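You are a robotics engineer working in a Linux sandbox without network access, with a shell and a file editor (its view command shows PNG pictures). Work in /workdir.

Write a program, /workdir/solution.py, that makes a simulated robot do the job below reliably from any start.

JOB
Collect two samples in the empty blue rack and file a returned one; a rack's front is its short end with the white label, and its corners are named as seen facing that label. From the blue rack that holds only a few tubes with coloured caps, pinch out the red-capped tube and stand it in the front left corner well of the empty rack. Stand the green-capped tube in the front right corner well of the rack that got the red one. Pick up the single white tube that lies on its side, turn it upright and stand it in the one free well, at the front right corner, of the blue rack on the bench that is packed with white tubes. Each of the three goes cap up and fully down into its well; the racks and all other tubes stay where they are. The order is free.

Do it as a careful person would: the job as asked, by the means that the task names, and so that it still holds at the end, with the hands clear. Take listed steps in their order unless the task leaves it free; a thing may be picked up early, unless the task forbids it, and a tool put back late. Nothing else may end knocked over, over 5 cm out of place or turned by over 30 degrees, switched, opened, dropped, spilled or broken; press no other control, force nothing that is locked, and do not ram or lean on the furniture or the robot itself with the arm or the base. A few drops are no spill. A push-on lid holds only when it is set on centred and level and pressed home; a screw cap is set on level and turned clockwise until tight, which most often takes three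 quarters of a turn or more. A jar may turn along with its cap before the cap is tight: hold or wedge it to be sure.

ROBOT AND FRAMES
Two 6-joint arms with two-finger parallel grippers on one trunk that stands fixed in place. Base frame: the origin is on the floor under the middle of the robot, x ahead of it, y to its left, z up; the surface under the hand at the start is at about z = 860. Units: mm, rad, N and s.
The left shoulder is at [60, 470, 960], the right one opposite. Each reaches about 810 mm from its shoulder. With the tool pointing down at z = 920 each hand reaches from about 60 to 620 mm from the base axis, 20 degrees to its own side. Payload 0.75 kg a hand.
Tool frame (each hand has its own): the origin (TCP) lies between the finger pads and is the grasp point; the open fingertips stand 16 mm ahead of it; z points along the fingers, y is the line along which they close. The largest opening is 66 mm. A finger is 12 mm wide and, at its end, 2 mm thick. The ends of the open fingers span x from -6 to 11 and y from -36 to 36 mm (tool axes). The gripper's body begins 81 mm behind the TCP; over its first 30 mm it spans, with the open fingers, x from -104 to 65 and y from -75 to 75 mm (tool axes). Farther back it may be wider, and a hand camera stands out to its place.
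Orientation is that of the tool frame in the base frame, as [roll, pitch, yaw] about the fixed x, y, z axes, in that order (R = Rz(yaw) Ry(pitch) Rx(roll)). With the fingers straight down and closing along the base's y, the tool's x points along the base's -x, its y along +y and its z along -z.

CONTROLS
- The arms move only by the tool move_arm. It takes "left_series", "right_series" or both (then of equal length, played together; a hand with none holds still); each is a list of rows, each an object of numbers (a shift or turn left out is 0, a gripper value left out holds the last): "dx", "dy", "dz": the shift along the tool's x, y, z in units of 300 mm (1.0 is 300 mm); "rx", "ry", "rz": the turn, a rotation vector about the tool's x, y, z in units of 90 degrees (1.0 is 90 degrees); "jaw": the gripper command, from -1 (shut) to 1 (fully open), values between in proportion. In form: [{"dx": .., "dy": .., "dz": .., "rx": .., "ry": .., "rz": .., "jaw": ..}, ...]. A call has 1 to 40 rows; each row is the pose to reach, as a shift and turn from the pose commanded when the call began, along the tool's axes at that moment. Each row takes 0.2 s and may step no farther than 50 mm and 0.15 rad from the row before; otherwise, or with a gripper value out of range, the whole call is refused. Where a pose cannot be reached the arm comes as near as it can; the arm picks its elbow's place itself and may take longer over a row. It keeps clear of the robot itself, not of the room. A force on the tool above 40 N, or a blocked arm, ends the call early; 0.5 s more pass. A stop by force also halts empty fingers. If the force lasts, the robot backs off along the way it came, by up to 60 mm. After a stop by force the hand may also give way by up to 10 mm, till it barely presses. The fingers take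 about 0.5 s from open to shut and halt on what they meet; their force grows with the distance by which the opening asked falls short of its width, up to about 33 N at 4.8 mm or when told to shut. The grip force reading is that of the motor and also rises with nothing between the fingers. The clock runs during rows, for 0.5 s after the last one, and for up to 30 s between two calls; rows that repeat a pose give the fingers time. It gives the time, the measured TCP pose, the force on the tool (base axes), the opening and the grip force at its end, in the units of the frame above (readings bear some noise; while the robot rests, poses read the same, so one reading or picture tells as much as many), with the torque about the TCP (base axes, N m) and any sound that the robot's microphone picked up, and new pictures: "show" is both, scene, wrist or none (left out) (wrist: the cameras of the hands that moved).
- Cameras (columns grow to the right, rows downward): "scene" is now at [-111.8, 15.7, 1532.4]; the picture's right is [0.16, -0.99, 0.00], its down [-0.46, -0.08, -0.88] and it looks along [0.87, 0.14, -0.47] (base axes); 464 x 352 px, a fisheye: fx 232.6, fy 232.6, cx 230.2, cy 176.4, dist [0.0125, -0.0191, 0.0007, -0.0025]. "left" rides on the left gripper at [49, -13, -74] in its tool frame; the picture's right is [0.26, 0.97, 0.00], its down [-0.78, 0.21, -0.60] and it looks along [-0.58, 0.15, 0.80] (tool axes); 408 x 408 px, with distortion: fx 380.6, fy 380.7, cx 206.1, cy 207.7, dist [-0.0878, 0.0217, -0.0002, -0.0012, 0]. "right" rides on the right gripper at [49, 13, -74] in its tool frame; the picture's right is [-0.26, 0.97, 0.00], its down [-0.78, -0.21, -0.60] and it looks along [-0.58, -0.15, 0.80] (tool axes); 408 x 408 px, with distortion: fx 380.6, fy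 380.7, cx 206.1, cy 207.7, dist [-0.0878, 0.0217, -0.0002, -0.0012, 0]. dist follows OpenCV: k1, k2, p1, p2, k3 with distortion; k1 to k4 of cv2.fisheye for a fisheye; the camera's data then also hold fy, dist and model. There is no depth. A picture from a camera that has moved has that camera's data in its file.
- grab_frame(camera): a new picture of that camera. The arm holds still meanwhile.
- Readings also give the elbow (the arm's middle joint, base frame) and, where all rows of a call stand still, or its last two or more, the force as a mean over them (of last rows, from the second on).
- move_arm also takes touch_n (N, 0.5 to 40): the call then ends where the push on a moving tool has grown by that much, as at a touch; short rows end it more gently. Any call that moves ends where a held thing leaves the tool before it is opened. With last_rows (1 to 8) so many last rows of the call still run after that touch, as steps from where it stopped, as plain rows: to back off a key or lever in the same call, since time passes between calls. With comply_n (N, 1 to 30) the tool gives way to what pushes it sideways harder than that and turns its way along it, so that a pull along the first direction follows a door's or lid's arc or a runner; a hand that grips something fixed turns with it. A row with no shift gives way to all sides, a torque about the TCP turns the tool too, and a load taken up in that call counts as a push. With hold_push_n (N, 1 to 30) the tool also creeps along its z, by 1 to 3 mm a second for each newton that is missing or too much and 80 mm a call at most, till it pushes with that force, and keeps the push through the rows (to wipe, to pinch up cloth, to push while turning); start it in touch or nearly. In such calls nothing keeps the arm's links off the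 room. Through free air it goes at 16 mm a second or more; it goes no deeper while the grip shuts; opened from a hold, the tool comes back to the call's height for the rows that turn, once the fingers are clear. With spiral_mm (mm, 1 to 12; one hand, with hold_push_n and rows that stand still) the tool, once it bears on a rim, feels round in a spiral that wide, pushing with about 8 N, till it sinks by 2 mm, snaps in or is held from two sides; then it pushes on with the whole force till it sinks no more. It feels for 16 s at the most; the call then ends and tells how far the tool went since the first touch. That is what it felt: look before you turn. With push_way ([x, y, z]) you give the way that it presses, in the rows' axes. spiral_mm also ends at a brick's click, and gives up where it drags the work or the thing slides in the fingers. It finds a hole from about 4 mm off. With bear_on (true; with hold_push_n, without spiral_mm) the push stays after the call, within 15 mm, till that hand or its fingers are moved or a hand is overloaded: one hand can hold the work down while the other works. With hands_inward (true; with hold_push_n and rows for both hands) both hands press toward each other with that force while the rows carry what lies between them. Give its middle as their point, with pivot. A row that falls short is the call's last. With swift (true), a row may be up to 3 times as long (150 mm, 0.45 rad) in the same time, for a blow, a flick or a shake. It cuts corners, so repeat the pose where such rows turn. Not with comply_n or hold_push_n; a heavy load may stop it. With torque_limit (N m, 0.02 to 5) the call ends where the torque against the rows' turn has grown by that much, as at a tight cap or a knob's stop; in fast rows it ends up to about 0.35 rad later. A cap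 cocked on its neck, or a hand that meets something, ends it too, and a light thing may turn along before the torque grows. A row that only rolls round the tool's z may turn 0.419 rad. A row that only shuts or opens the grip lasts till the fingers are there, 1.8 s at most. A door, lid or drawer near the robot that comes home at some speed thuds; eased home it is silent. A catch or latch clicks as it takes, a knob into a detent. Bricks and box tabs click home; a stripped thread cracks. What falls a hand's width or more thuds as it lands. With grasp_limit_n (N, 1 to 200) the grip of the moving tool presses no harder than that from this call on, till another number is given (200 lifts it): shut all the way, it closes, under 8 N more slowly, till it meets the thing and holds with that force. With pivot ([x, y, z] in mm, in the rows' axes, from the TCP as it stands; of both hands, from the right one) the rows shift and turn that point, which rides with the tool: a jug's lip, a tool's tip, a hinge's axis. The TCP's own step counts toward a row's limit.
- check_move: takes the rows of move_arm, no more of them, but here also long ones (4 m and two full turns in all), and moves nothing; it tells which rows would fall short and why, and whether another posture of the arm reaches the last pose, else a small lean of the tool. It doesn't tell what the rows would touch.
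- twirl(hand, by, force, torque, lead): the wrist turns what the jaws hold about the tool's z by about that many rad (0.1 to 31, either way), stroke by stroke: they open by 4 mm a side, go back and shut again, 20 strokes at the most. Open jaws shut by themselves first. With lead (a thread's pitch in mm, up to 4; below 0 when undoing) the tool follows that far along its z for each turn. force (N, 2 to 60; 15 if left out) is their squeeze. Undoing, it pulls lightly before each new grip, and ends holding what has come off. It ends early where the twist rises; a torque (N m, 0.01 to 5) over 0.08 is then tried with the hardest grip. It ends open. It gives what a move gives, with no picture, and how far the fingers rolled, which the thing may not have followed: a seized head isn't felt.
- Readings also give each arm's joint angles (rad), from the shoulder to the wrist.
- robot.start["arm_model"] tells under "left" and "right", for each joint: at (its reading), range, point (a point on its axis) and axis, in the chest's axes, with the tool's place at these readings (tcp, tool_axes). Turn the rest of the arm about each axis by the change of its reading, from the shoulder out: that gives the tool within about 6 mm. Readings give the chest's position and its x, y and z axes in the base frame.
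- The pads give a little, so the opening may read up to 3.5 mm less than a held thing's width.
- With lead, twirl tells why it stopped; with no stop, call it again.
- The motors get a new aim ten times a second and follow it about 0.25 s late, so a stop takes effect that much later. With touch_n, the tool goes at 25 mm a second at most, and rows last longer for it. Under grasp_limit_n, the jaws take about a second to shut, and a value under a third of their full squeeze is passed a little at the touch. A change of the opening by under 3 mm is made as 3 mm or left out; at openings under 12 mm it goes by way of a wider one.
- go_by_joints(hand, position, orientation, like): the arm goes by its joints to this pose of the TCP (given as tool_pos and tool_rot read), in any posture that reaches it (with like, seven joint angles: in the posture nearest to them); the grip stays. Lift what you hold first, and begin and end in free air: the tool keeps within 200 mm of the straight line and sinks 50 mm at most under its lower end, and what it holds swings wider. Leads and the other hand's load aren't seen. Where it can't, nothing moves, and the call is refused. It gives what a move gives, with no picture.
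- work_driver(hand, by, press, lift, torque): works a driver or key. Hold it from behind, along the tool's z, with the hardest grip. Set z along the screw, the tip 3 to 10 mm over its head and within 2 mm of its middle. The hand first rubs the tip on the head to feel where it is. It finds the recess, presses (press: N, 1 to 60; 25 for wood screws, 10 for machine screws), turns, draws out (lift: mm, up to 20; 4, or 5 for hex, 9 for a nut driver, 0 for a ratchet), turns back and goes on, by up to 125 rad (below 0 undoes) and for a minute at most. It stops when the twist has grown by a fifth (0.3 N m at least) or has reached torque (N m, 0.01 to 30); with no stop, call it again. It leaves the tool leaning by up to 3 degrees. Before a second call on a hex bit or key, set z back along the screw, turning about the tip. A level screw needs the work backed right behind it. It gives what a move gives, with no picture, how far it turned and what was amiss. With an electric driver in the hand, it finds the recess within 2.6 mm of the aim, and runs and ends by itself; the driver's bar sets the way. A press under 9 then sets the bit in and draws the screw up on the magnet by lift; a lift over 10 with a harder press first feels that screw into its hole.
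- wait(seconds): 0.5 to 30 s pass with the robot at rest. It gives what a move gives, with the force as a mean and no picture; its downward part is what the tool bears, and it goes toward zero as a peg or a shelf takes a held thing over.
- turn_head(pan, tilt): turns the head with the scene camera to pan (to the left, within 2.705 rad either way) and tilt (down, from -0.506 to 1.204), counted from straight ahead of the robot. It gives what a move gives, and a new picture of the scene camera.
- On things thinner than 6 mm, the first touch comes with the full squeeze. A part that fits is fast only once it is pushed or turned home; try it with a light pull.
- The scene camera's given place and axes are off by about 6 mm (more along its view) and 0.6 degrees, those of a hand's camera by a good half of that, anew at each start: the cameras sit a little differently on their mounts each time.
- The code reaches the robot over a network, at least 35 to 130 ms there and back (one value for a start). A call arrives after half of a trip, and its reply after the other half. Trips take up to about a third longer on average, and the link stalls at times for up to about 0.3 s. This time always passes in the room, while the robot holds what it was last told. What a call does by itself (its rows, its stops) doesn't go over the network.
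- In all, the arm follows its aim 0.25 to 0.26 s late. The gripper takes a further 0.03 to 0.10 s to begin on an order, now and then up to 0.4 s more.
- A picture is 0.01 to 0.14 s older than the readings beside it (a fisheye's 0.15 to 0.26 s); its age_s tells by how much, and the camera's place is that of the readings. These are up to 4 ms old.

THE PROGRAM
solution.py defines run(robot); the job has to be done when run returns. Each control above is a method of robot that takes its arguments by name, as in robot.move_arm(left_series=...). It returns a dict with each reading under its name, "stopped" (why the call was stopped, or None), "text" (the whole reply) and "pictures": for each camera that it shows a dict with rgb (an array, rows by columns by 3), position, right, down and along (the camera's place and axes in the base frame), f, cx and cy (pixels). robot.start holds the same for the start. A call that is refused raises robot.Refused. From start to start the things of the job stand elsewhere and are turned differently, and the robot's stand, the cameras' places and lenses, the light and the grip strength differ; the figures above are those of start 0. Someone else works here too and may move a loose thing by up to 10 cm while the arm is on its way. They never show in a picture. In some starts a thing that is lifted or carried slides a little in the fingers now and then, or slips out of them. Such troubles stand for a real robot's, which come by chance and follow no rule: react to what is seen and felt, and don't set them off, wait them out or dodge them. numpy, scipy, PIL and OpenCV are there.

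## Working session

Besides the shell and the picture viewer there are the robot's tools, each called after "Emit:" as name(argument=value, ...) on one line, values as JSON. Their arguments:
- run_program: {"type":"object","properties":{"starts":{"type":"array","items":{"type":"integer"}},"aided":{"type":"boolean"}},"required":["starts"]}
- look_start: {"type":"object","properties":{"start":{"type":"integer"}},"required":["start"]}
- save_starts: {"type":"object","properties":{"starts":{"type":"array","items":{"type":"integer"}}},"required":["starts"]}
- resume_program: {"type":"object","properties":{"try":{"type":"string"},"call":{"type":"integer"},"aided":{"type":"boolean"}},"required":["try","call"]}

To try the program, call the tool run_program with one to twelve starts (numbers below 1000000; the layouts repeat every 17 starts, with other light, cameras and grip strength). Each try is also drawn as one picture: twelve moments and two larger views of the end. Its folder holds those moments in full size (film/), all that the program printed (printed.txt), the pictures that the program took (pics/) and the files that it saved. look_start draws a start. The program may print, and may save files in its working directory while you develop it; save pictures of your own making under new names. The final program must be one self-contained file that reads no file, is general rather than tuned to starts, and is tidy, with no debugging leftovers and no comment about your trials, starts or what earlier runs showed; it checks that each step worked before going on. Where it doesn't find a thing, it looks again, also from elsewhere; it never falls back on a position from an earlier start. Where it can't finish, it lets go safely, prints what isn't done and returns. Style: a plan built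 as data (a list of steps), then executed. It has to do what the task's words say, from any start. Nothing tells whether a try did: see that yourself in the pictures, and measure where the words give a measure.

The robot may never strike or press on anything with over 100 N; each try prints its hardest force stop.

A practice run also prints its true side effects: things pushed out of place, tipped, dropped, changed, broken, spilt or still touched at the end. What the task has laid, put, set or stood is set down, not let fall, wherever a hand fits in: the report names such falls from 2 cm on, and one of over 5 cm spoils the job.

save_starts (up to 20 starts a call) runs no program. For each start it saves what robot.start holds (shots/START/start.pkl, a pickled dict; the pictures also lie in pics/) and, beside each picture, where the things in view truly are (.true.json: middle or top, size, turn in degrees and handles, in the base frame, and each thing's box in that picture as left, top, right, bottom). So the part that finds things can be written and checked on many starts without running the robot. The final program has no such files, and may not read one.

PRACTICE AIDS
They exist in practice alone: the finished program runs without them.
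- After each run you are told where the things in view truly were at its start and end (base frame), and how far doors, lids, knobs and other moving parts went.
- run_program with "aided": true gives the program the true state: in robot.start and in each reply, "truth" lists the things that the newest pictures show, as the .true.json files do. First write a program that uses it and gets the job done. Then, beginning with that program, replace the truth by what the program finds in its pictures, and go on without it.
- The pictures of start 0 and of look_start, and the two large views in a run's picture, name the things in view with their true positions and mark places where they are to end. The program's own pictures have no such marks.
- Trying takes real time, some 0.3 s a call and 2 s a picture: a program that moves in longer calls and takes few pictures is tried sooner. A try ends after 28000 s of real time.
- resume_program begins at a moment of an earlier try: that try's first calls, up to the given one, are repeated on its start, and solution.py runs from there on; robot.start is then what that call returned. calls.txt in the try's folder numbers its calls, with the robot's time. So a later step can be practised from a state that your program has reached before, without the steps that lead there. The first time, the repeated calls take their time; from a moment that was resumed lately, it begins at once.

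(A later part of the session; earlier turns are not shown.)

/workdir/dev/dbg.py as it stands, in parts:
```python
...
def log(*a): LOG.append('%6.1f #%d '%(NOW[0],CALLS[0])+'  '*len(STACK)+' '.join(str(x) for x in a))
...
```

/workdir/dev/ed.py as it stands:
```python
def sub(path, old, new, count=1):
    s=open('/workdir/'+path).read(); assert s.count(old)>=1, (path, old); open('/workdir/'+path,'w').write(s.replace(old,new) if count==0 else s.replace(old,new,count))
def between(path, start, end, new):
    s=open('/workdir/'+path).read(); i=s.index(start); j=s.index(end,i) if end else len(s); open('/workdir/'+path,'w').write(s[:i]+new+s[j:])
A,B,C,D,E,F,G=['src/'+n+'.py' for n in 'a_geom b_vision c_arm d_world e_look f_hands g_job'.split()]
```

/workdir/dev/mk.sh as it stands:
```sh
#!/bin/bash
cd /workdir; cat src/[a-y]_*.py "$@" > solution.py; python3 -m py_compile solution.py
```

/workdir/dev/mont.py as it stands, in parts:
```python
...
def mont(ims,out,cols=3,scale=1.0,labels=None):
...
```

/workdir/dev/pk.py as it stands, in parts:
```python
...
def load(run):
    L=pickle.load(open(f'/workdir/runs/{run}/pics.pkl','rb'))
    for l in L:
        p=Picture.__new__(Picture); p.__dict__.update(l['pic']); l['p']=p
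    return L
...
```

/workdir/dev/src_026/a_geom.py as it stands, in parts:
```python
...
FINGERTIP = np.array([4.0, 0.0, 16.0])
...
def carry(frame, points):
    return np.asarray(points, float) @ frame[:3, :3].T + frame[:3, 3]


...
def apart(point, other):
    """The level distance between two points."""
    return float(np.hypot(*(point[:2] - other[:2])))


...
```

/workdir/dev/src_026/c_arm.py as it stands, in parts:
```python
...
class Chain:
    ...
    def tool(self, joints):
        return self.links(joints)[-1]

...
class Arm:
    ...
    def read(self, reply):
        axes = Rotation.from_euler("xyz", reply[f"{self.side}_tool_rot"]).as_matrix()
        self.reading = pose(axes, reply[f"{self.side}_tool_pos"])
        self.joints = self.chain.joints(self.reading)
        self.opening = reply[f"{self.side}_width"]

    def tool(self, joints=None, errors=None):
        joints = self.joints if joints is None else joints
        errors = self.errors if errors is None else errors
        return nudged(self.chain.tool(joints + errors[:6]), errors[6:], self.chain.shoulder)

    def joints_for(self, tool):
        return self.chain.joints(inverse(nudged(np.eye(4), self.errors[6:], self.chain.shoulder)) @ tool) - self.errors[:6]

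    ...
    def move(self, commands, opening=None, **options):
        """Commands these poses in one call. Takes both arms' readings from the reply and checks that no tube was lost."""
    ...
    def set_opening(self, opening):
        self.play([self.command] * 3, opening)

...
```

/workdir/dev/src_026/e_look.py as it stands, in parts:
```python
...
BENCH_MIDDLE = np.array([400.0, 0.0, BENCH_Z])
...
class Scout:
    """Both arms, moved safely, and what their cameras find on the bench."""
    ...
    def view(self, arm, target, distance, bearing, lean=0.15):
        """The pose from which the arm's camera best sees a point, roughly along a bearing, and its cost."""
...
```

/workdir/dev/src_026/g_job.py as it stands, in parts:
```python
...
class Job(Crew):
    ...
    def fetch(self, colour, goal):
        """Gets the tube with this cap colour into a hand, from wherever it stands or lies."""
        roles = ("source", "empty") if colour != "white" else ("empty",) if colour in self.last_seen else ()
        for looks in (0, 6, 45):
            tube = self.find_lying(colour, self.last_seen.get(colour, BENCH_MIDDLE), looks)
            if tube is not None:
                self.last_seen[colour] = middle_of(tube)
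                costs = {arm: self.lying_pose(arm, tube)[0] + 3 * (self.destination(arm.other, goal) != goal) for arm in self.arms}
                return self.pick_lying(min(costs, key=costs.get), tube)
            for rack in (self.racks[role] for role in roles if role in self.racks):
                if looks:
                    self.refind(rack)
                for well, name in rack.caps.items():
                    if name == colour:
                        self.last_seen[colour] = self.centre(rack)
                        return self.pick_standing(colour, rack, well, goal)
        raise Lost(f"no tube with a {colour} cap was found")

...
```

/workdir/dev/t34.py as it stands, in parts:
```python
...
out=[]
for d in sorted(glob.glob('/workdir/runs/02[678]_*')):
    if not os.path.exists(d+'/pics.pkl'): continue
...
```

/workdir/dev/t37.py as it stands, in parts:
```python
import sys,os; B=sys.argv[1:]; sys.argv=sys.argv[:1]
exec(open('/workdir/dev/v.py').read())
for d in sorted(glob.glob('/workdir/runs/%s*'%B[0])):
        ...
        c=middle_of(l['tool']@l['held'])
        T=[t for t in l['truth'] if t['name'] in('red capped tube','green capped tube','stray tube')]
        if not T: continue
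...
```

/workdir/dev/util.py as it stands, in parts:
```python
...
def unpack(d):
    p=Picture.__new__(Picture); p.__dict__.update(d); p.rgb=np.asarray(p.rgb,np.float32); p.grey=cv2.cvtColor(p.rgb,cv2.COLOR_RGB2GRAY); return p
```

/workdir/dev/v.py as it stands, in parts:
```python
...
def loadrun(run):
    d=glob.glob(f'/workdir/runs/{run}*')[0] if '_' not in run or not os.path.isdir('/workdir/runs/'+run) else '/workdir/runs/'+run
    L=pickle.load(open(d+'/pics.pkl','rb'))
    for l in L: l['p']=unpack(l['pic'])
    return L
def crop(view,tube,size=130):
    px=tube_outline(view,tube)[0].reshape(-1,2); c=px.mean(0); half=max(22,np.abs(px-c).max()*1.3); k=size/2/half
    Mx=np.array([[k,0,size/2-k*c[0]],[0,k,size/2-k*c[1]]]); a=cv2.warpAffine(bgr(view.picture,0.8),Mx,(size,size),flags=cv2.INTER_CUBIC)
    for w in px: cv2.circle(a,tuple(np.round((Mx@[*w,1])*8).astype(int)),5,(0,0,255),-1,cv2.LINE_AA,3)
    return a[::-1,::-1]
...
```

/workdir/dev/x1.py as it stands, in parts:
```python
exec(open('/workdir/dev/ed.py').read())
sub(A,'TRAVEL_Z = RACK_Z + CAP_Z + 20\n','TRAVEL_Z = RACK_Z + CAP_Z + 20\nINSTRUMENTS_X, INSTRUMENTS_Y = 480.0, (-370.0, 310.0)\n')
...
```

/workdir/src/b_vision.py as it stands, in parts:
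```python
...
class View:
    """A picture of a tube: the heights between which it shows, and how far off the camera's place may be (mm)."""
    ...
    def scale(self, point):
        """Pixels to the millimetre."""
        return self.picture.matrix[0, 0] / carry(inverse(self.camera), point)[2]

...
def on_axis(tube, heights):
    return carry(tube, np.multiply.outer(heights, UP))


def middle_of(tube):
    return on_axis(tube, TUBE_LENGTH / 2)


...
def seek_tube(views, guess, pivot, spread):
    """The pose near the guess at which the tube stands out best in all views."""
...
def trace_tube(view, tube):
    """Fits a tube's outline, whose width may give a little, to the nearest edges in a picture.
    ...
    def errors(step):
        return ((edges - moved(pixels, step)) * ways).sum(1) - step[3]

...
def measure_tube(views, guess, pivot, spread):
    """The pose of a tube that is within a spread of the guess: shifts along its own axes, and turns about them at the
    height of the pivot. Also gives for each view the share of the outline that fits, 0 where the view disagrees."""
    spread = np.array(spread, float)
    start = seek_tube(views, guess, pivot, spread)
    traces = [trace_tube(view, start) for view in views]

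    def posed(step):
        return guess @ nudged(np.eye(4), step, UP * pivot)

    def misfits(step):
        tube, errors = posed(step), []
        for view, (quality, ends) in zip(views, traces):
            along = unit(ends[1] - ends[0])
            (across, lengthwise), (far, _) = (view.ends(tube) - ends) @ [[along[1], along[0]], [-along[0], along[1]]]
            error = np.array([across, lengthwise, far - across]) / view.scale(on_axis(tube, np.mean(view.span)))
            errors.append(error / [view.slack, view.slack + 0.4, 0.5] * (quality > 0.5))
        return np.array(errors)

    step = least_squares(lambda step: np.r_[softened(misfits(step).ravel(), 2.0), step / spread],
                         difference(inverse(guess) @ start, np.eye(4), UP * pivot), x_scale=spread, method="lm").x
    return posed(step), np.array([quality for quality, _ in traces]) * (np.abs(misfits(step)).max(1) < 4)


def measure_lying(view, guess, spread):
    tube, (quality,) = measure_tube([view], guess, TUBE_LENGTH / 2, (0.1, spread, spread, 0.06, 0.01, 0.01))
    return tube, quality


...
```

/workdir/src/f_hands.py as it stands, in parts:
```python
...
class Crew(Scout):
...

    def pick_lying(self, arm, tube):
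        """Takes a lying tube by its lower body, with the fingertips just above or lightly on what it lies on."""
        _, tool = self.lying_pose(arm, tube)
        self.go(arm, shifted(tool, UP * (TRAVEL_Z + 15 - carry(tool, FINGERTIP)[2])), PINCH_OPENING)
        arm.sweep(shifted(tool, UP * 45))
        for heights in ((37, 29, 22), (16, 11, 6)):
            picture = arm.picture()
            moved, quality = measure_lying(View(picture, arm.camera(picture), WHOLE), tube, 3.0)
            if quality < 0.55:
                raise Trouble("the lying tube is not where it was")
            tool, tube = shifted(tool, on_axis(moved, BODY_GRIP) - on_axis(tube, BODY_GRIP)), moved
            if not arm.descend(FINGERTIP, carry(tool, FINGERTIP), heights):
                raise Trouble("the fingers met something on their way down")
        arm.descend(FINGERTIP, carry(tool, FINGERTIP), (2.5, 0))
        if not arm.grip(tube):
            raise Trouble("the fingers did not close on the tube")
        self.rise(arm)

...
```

View /workdir/dev/m.png

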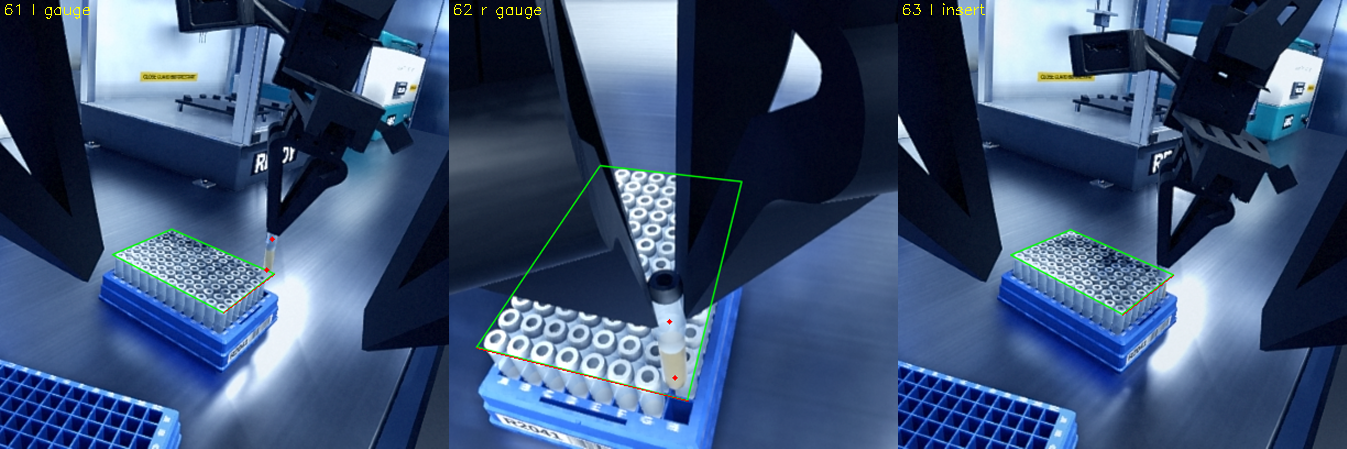

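```bash
cd /workdir; cat > dev/t38.py <<'E'
import sys,os; sys.argv=sys.argv[:1]
exec(open('/workdir/dev/v.py').read())
G=[]
for d in sorted(glob.glob('/workdir/runs/02[678]_*')):
    if not os.path.exists(d+'/pics.pkl'): continue
    L=pickle.load(open(d+'/pics.pkl','rb'))
    for i,l in enumerate(L):
        if l['tag']=='gauge' and l['held'] is not None and l['traces']:
            t=l['traces'][-1]; c=middle_of(l['tool']@l['held'])
            T=[x for x in l['truth'] if x['name'] in('red capped tube','green capped tube','stray tube')]
            if not T: continue
            tr=min(T,key=lambda t:np.linalg.norm(np.array(t['centre'])-c))
            G.append(dict(run=os.path.basename(d)[1:].replace('_start','.'),i=i,truth=tr,views=[(L[j]['pic'],L[j]['traces'][-1]) for j in t['group']],guess=t['guess'],args=t['args'],tube=t['tube'],first=t['guess'][2,3]>33))
pickle.dump(G,open('/workdir/dev/gauges.pkl','wb')); print(len(G))
E
python3 dev/t38.py; cat > dev/t39.py <<'E'
import sys,os; B=sys.argv[1:]; sys.argv=sys.argv[:1]
exec(open('/workdir/dev/v.py').read())
G=pickle.load(open('/workdir/dev/gauges.pkl','rb')); R={}; ims=[];lab=[]
for g in G:
    V=[View(unpack(p),t['camera'],t['span'],t['slack']) for p,t in g['views']]
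    tube,q=measure_tube(V,g['guess'],*g['args'])
    tilt=np.degrees(np.arccos(tube[2,2])); e=tilt-g['truth']['tilt']; dz=middle_of(tube)[2]+885-g['truth']['centre'][2]-(0 if g['truth']['name'][0]=='s' else 2)
    ok=q.min()>.57 and q.max()>.7
    R.setdefault((g['truth']['name'][0]=='s',bool(g['first'])),[]).append((ok,e,dz))
    if ok and (abs(e)>2.2 or abs(dz)>2) or not ok:
        print(g['run'],g['i'],np.round(q,2),'tilt %.1f true %d dz %.1f'%(tilt,g['truth']['tilt'],dz))
        ims+=[crop(v,tube,150) for v in V]; lab+=[g['run'],str(g['i'])]
for k,v in R.items():
    a=np.array(v); b=a[a[:,0]>0]; print(k,len(a),'ok',len(b),'rms tilt %.2f dz %.2f'%tuple(np.sqrt((b[:,1:]**2).mean(0))))
mont(ims[:48],'/workdir/dev/m.png',8,1,lab[:48])
E
python3 dev/t39.py
```

```text
Traceback (most recent call last):
  File "/workdir/dev/t38.py", line 13, in <module>
    G.append(dict(run=os.path.basename(d)[1:].replace('_start','.'),i=i,truth=tr,views=[(L[j]['pic'],L[j]['traces'][-1]) for j in t['group']],guess=t['guess'],args=t['args'],tube=t['tube'],first=t['guess'][2,3]>33))
                                                                                                                                  ~^^^^^^^^^
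KeyError: 'group'
Traceback (most recent call last):
  File "/workdir/dev/t39.py", line 3, in <module>
    G=pickle.load(open('/workdir/dev/gauges.pkl','rb')); R={}; ims=[];lab=[]
                  ~~~~^^^^^^^^^^^^^^^^^^^^^^^^^^^^^^^^
FileNotFoundError: [Errno 2] No such file or directory: '/workdir/dev/gauges.pkl'
```

View /workdir/dev/m.png

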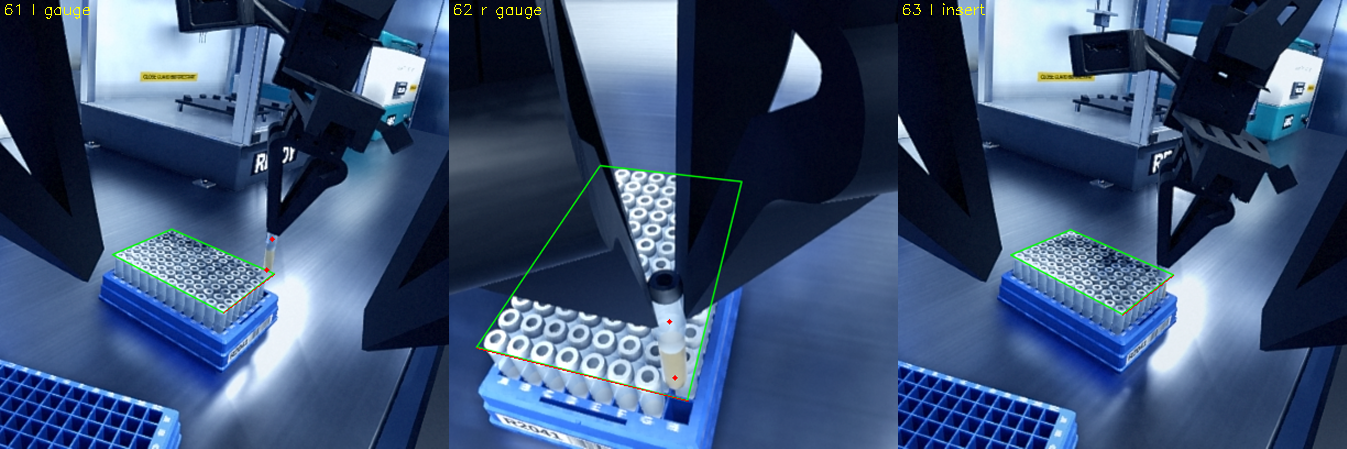

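```bash
cd /workdir; sed -i 's/02\[678\]_/0[23][789]_/' dev/t38.py; python3 dev/t38.py; python3 dev/t39.py
```

```text
145
27.0 53 [0.97 0.89] tilt 3.2 true 1 dz 0.1
27.11 63 [0.91 0.71] tilt 3.4 true 0 dz -0.2
27.7 71 [0.77 0.83] tilt 3.0 true 0 dz -0.4
27.7 73 [1.  0.8] tilt 0.4 true 3 dz 0.2
27.8 42 [0.89 0.86] tilt 0.7 true 0 dz -2.0
27.9 23 [0.49 0.83] tilt 0.4 true 0 dz -0.9
27.9 26 [0.46 0.94] tilt 0.3 true 0 dz -0.4
27.9 29 [0.71 0.86] tilt 3.1 true 0 dz -0.4
27.9 38 [0.54 0.71] tilt 6.0 true 0 dz -5.4
28.12 48 [0.8  0.86] tilt 2.3 true 0 dz 0.3
28.14 53 [0.69 0.66] tilt 2.2 true 1 dz -1.4
28.16 51 [0.83 0.86] tilt 5.6 true 1 dz -0.2
28.3 59 [0.83 0.74] tilt 3.3 true 0 dz -0.5
28.4 33 [0.83 0.74] tilt 4.3 true 1 dz 0.2
28.4 60 [0.83 0.83] tilt 4.4 true 1 dz -0.9
28.4 62 [0.86 0.74] tilt 0.2 true 4 dz -0.2
(False, True) 51 ok 49 rms tilt 0.95 dz 0.51
(False, False) 49 ok 48 rms tilt 0.85 dz 0.58
(True, True) 23 ok 23 rms tilt 1.94 dz 0.59
(True, False) 22 ok 21 rms tilt 1.14 dz 0.55
```

View /workdir/dev/m.png

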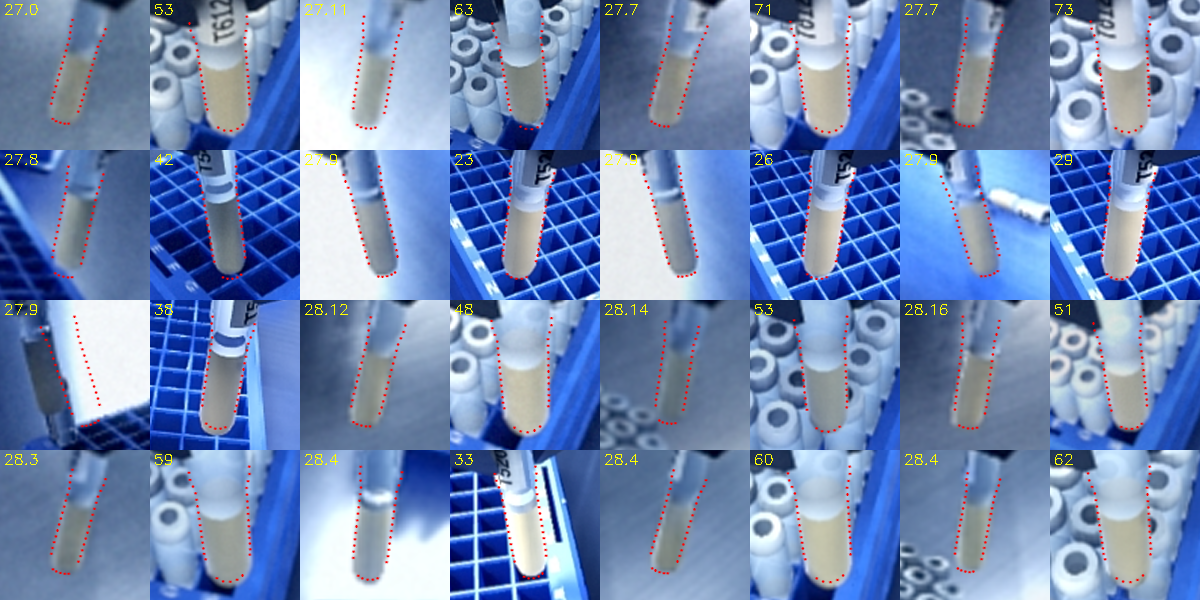

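```bash
cd /workdir; python3 - <<'E'
exec(open('dev/ed.py').read())
sub(B,"""    start = seek_tube(views, guess, pivot, spread)
    traces = [trace_tube(view, start) for view in views]
""","""    start = seek_tube(views, guess, pivot, spread)
    traces, plain = ([trace_tube(view, tube) for view in views] for tube in (start, guess))
    if min(quality for quality, _ in plain) > min(quality for quality, _ in traces) + 0.1:
        start, traces = guess, plain
""")
sub(B,"""            error = np.array([across, lengthwise, far - across]) / view.scale(on_axis(tube, np.mean(view.span)))
            errors.append(error / [view.slack, view.slack + 0.4, 0.5] * (quality > 0.5))
""","""            noise = view.scale(on_axis(tube, np.mean(view.span))) * np.array([view.slack, view.slack + 0.4, 0.3]) + [0, 0, 1.2]
            errors.append(np.array([across, lengthwise, far - across]) / noise * (quality > 0.5))
""")
E
dev/mk.sh dev/dbg.py
cat > dev/t40.py <<'E'
import sys,os; B=sys.argv[1:]; sys.argv=sys.argv[:1]
exec(open('/workdir/dev/v.py').read())
G=pickle.load(open('/workdir/dev/gauges.pkl','rb'))
for sp in eval(B[0]):
  R={}; bad=[]
  for g in G:
    V=[View(unpack(p),t['camera'],t['span'],t['slack']) for p,t in g['views']]
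    tube,q=measure_tube(V,g['guess'],35,sp)
    tilt=np.degrees(np.arccos(tube[2,2])); e=tilt-g['truth']['tilt']; dz=middle_of(tube)[2]+885-g['truth']['centre'][2]-(0 if g['truth']['name'][0]=='s' else 2)
    ok=q.min()>.57 and q.max()>.7
    R.setdefault((g['truth']['name'][0]=='s',bool(g['first'])),[]).append((ok,e,dz,np.linalg.norm((tube-g['tube'])[:2,3])))
    if ok and (abs(e)>2.2 or abs(dz)>2) or not ok: bad.append('%s#%d %s t%.1f/%d dz%.1f'%(g['run'],g['i'],np.array2string(q,precision=2),tilt,g['truth']['tilt'],dz))
  print(sp,*bad,sep='; ')
  for k,v in R.items():
    a=np.array(v); b=a[a[:,0]>0]; print(k,len(a),'ok',len(b),'rms tilt %.2f dz %.2f change %.2f'%tuple(np.sqrt((b[:,1:]**2).mean(0))))
E
python3 dev/t40.py "[(2,.5,3.5,.025,.13,.01),(1,.5,3.5,.025,.13,.01),(1,.5,3.5,.025,.07,.01)]"
```

```text
(2, 0.5, 3.5, 0.025, 0.13, 0.01); 27.11#63 [0.91 0.71] t2.7/0 dz-0.2; 27.7#71 [0.77 0.83] t2.5/0 dz-0.4; 27.7#73 [1.  0.8] t0.4/3 dz0.2; 27.8#42 [0.89 0.86] t0.7/0 dz-2.0; 27.8#57 [0.91 0.83] t0.6/3 dz-1.0; 27.9#31 [0.91 0.94] t0.2/3 dz-0.4; 28.16#51 [0.83 0.86] t3.2/1 dz-0.1; 28.16#53 [0.97 0.66] t3.7/6 dz0.8; 28.2#61 [0.   0.83] t0.4/2 dz-0.3; 28.3#28 [0. 1.] t0.2/0 dz0.1; 28.3#59 [0.83 0.74] t2.3/0 dz-0.5; 28.4#60 [0.83 0.83] t3.8/1 dz-0.9; 28.4#62 [0.86 0.74] t0.2/4 dz-0.2
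(False, True) 51 ok 51 rms tilt 0.69 dz 0.47 change 0.21
(False, False) 49 ok 48 rms tilt 0.86 dz 0.59 change 1.18
(True, True) 23 ok 22 rms tilt 1.42 dz 0.56 change 0.07
(True, False) 22 ok 22 rms tilt 1.40 dz 0.64 change 0.27
(1, 0.5, 3.5, 0.025, 0.13, 0.01); 27.7#73 [1.  0.8] t0.4/3 dz0.2; 27.8#42 [0.89 0.86] t0.8/0 dz-2.0; 27.8#57 [0.91 0.83] t0.6/3 dz-1.0; 28.15#53 [0.86 0.77] t0.3/4 dz-0.2; 28.16#53 [1.   0.74] t0.7/6 dz0.6; 28.3#28 [0. 1.] t0.2/0 dz0.1; 28.4#36 [1.   0.77] t0.2/3 dz0.1; 28.4#60 [0.   0.89] t0.7/1 dz-0.9; 28.4#62 [0.86 0.74] t0.2/4 dz-0.2
(False, True) 51 ok 51 rms tilt 0.75 dz 0.49 change 0.26
(False, False) 49 ok 48 rms tilt 0.85 dz 0.59 change 1.19
(True, True) 23 ok 22 rms tilt 0.96 dz 0.50 change 0.35
(True, False) 22 ok 22 rms tilt 2.01 dz 0.67 change 0.31
(1, 0.5, 3.5, 0.025, 0.07, 0.01); 27.7#73 [1.  0.8] t0.4/3 dz0.2; 27.8#42 [0.89 0.86] t0.8/0 dz-2.0; 27.8#57 [0.91 0.83] t0.6/3 dz-1.0; 27.9#31 [0.91 0.94] t0.2/3 dz-0.4; 28.15#53 [0.86 0.77] t0.3/4 dz-0.2; 28.16#53 [0.97 0.66] t1.7/6 dz0.8; 28.3#28 [0. 1.] t0.2/0 dz0.1; 28.3#61 [0.94 0.86] t0.5/4 dz-0.1; 28.4#36 [1.   0.77] t0.2/3 dz0.1; 28.4#60 [0.   0.89] t0.7/1 dz-0.9; 28.4#62 [0.86 0.74] t0.2/4 dz-0.2
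(False, True) 51 ok 51 rms tilt 0.77 dz 0.49 change 0.26
(False, False) 49 ok 48 rms tilt 0.89 dz 0.58 change 1.19
(True, True) 23 ok 22 rms tilt 0.84 dz 0.50 change 0.36
(True, False) 22 ok 22 rms tilt 1.98 dz 0.68 change 0.33
```

```bash
cd /workdir; python3 - <<'E'
exec(open('dev/ed.py').read())
sub(B,"""    if min(quality for quality, _ in plain) > min(quality for quality, _ in traces) + 0.1:""","""    if min(quality for quality, _ in plain) > min(quality for quality, _ in traces) + 0.2:""")
sub(F,"(2, 0.5, 3.5, 0.025, 0.13, 0.01)","(1.2, 0.5, 3.5, 0.025, 0.12, 0.01)")
sub(F,'''    def pick_lying(self, arm, tube):
        """Takes a lying tube by its lower body, with the fingertips just above or lightly on what it lies on."""''',
'''    def pick_lying(self, arm, tube, confirmed):
        """Takes a lying tube by its lower body, with the fingertips just above or lightly on what it lies on.
        If its place is confirmed, it need not show clearly from close by, where glare can hide it."""''')
sub(F,"            if quality < 0.55:\n","            if quality <= 0.5 and not confirmed:\n")
sub(G,"""                self.last_seen[colour] = middle_of(tube)
""","""                confirmed = apart(middle_of(tube), self.last_seen.get(colour, BENCH_MIDDLE)) < 5
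                self.last_seen[colour] = middle_of(tube)
""")
sub(G,"self.pick_lying(min(costs, key=costs.get), tube)","self.pick_lying(min(costs, key=costs.get), tube, confirmed)")
E
dev/mk.sh dev/dbg.py; python3 dev/t40.py "[(1.2,.5,3.5,.025,.12,.01)]"; python3 - <<'E'
import sys; sys.argv=sys.argv[:1]
exec(open('/workdir/dev/v.py').read())
L=loadrun('028_start6')
for i in (58,65,72):
    l=L[i]; t=l['traces'][-1]; v=View(l['p'],t['camera'],t['span']); r,q=measure_lying(v,t['guess'],3.0); print(q,middle_of(r))
E
```

```text
(1.2, 0.5, 3.5, 0.025, 0.12, 0.01); 27.7#73 [1.  0.8] t0.4/3 dz0.2; 27.8#42 [0.89 0.86] t0.8/0 dz-2.0; 27.9#31 [0.91 0.94] t0.2/3 dz-0.4; 28.15#53 [0.86 0.77] t0.3/4 dz-0.2; 28.16#53 [0.97 0.66] t2.3/6 dz0.8; 28.4#36 [1.   0.77] t0.2/3 dz0.1; 28.4#60 [0.66 0.86] t2.9/1 dz-2.7; 28.4#62 [0.86 0.74] t0.2/4 dz-0.2
(False, True) 51 ok 51 rms tilt 0.76 dz 0.53 change 0.21
(False, False) 49 ok 49 rms tilt 0.96 dz 0.60 change 1.18
(True, True) 23 ok 23 rms tilt 1.01 dz 0.74 change 0.32
(True, False) 22 ok 22 rms tilt 1.74 dz 0.65 change 0.25
0.8 [301.6  292.01 863.8 ]
0.74 [301.41 291.55 863.8 ]
0.78 [301.58 291.63 863.8 ]
```

```bash
cd /workdir; cat > dev/drop.py <<'E'


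# ===== forced drops (test only)
TIME_CAP=1100
_go=Scout.go; DROP={}
def go(self,arm,tool,opening=None):
    if 'n' not in DROP:
        rng=np.random.default_rng(int(abs(arm.robot.start['left_tool_pos'][0]*1000+arm.robot.start['right_tool_pos'][1]*77)))
        DROP.update(n=int(rng.integers(4)),f=float(rng.choice([0.1,0.5,0.8,1.0])),k=0); print('DROP plan',DROP)
    if arm.held is not None:
        DROP['k']+=1
        if DROP['k']-1==DROP['n']:
            mid=arm.tool(arm.joints+DROP['f']*(arm.joints_for(tool)-arm.joints))
            _go(self,arm,mid); log('DROPPING at',carry(arm.tool(),FINGERTIP)); held=arm.held; arm.held=None
            arm.set_opening(14); arm.set_opening(0); arm.held=held
            arm.move([arm.command])
    return _go(self,arm,tool,opening)
Scout.go=go
E
dev/mk.sh dev/dbg.py dev/drop.py
```

```text
(no output)
```

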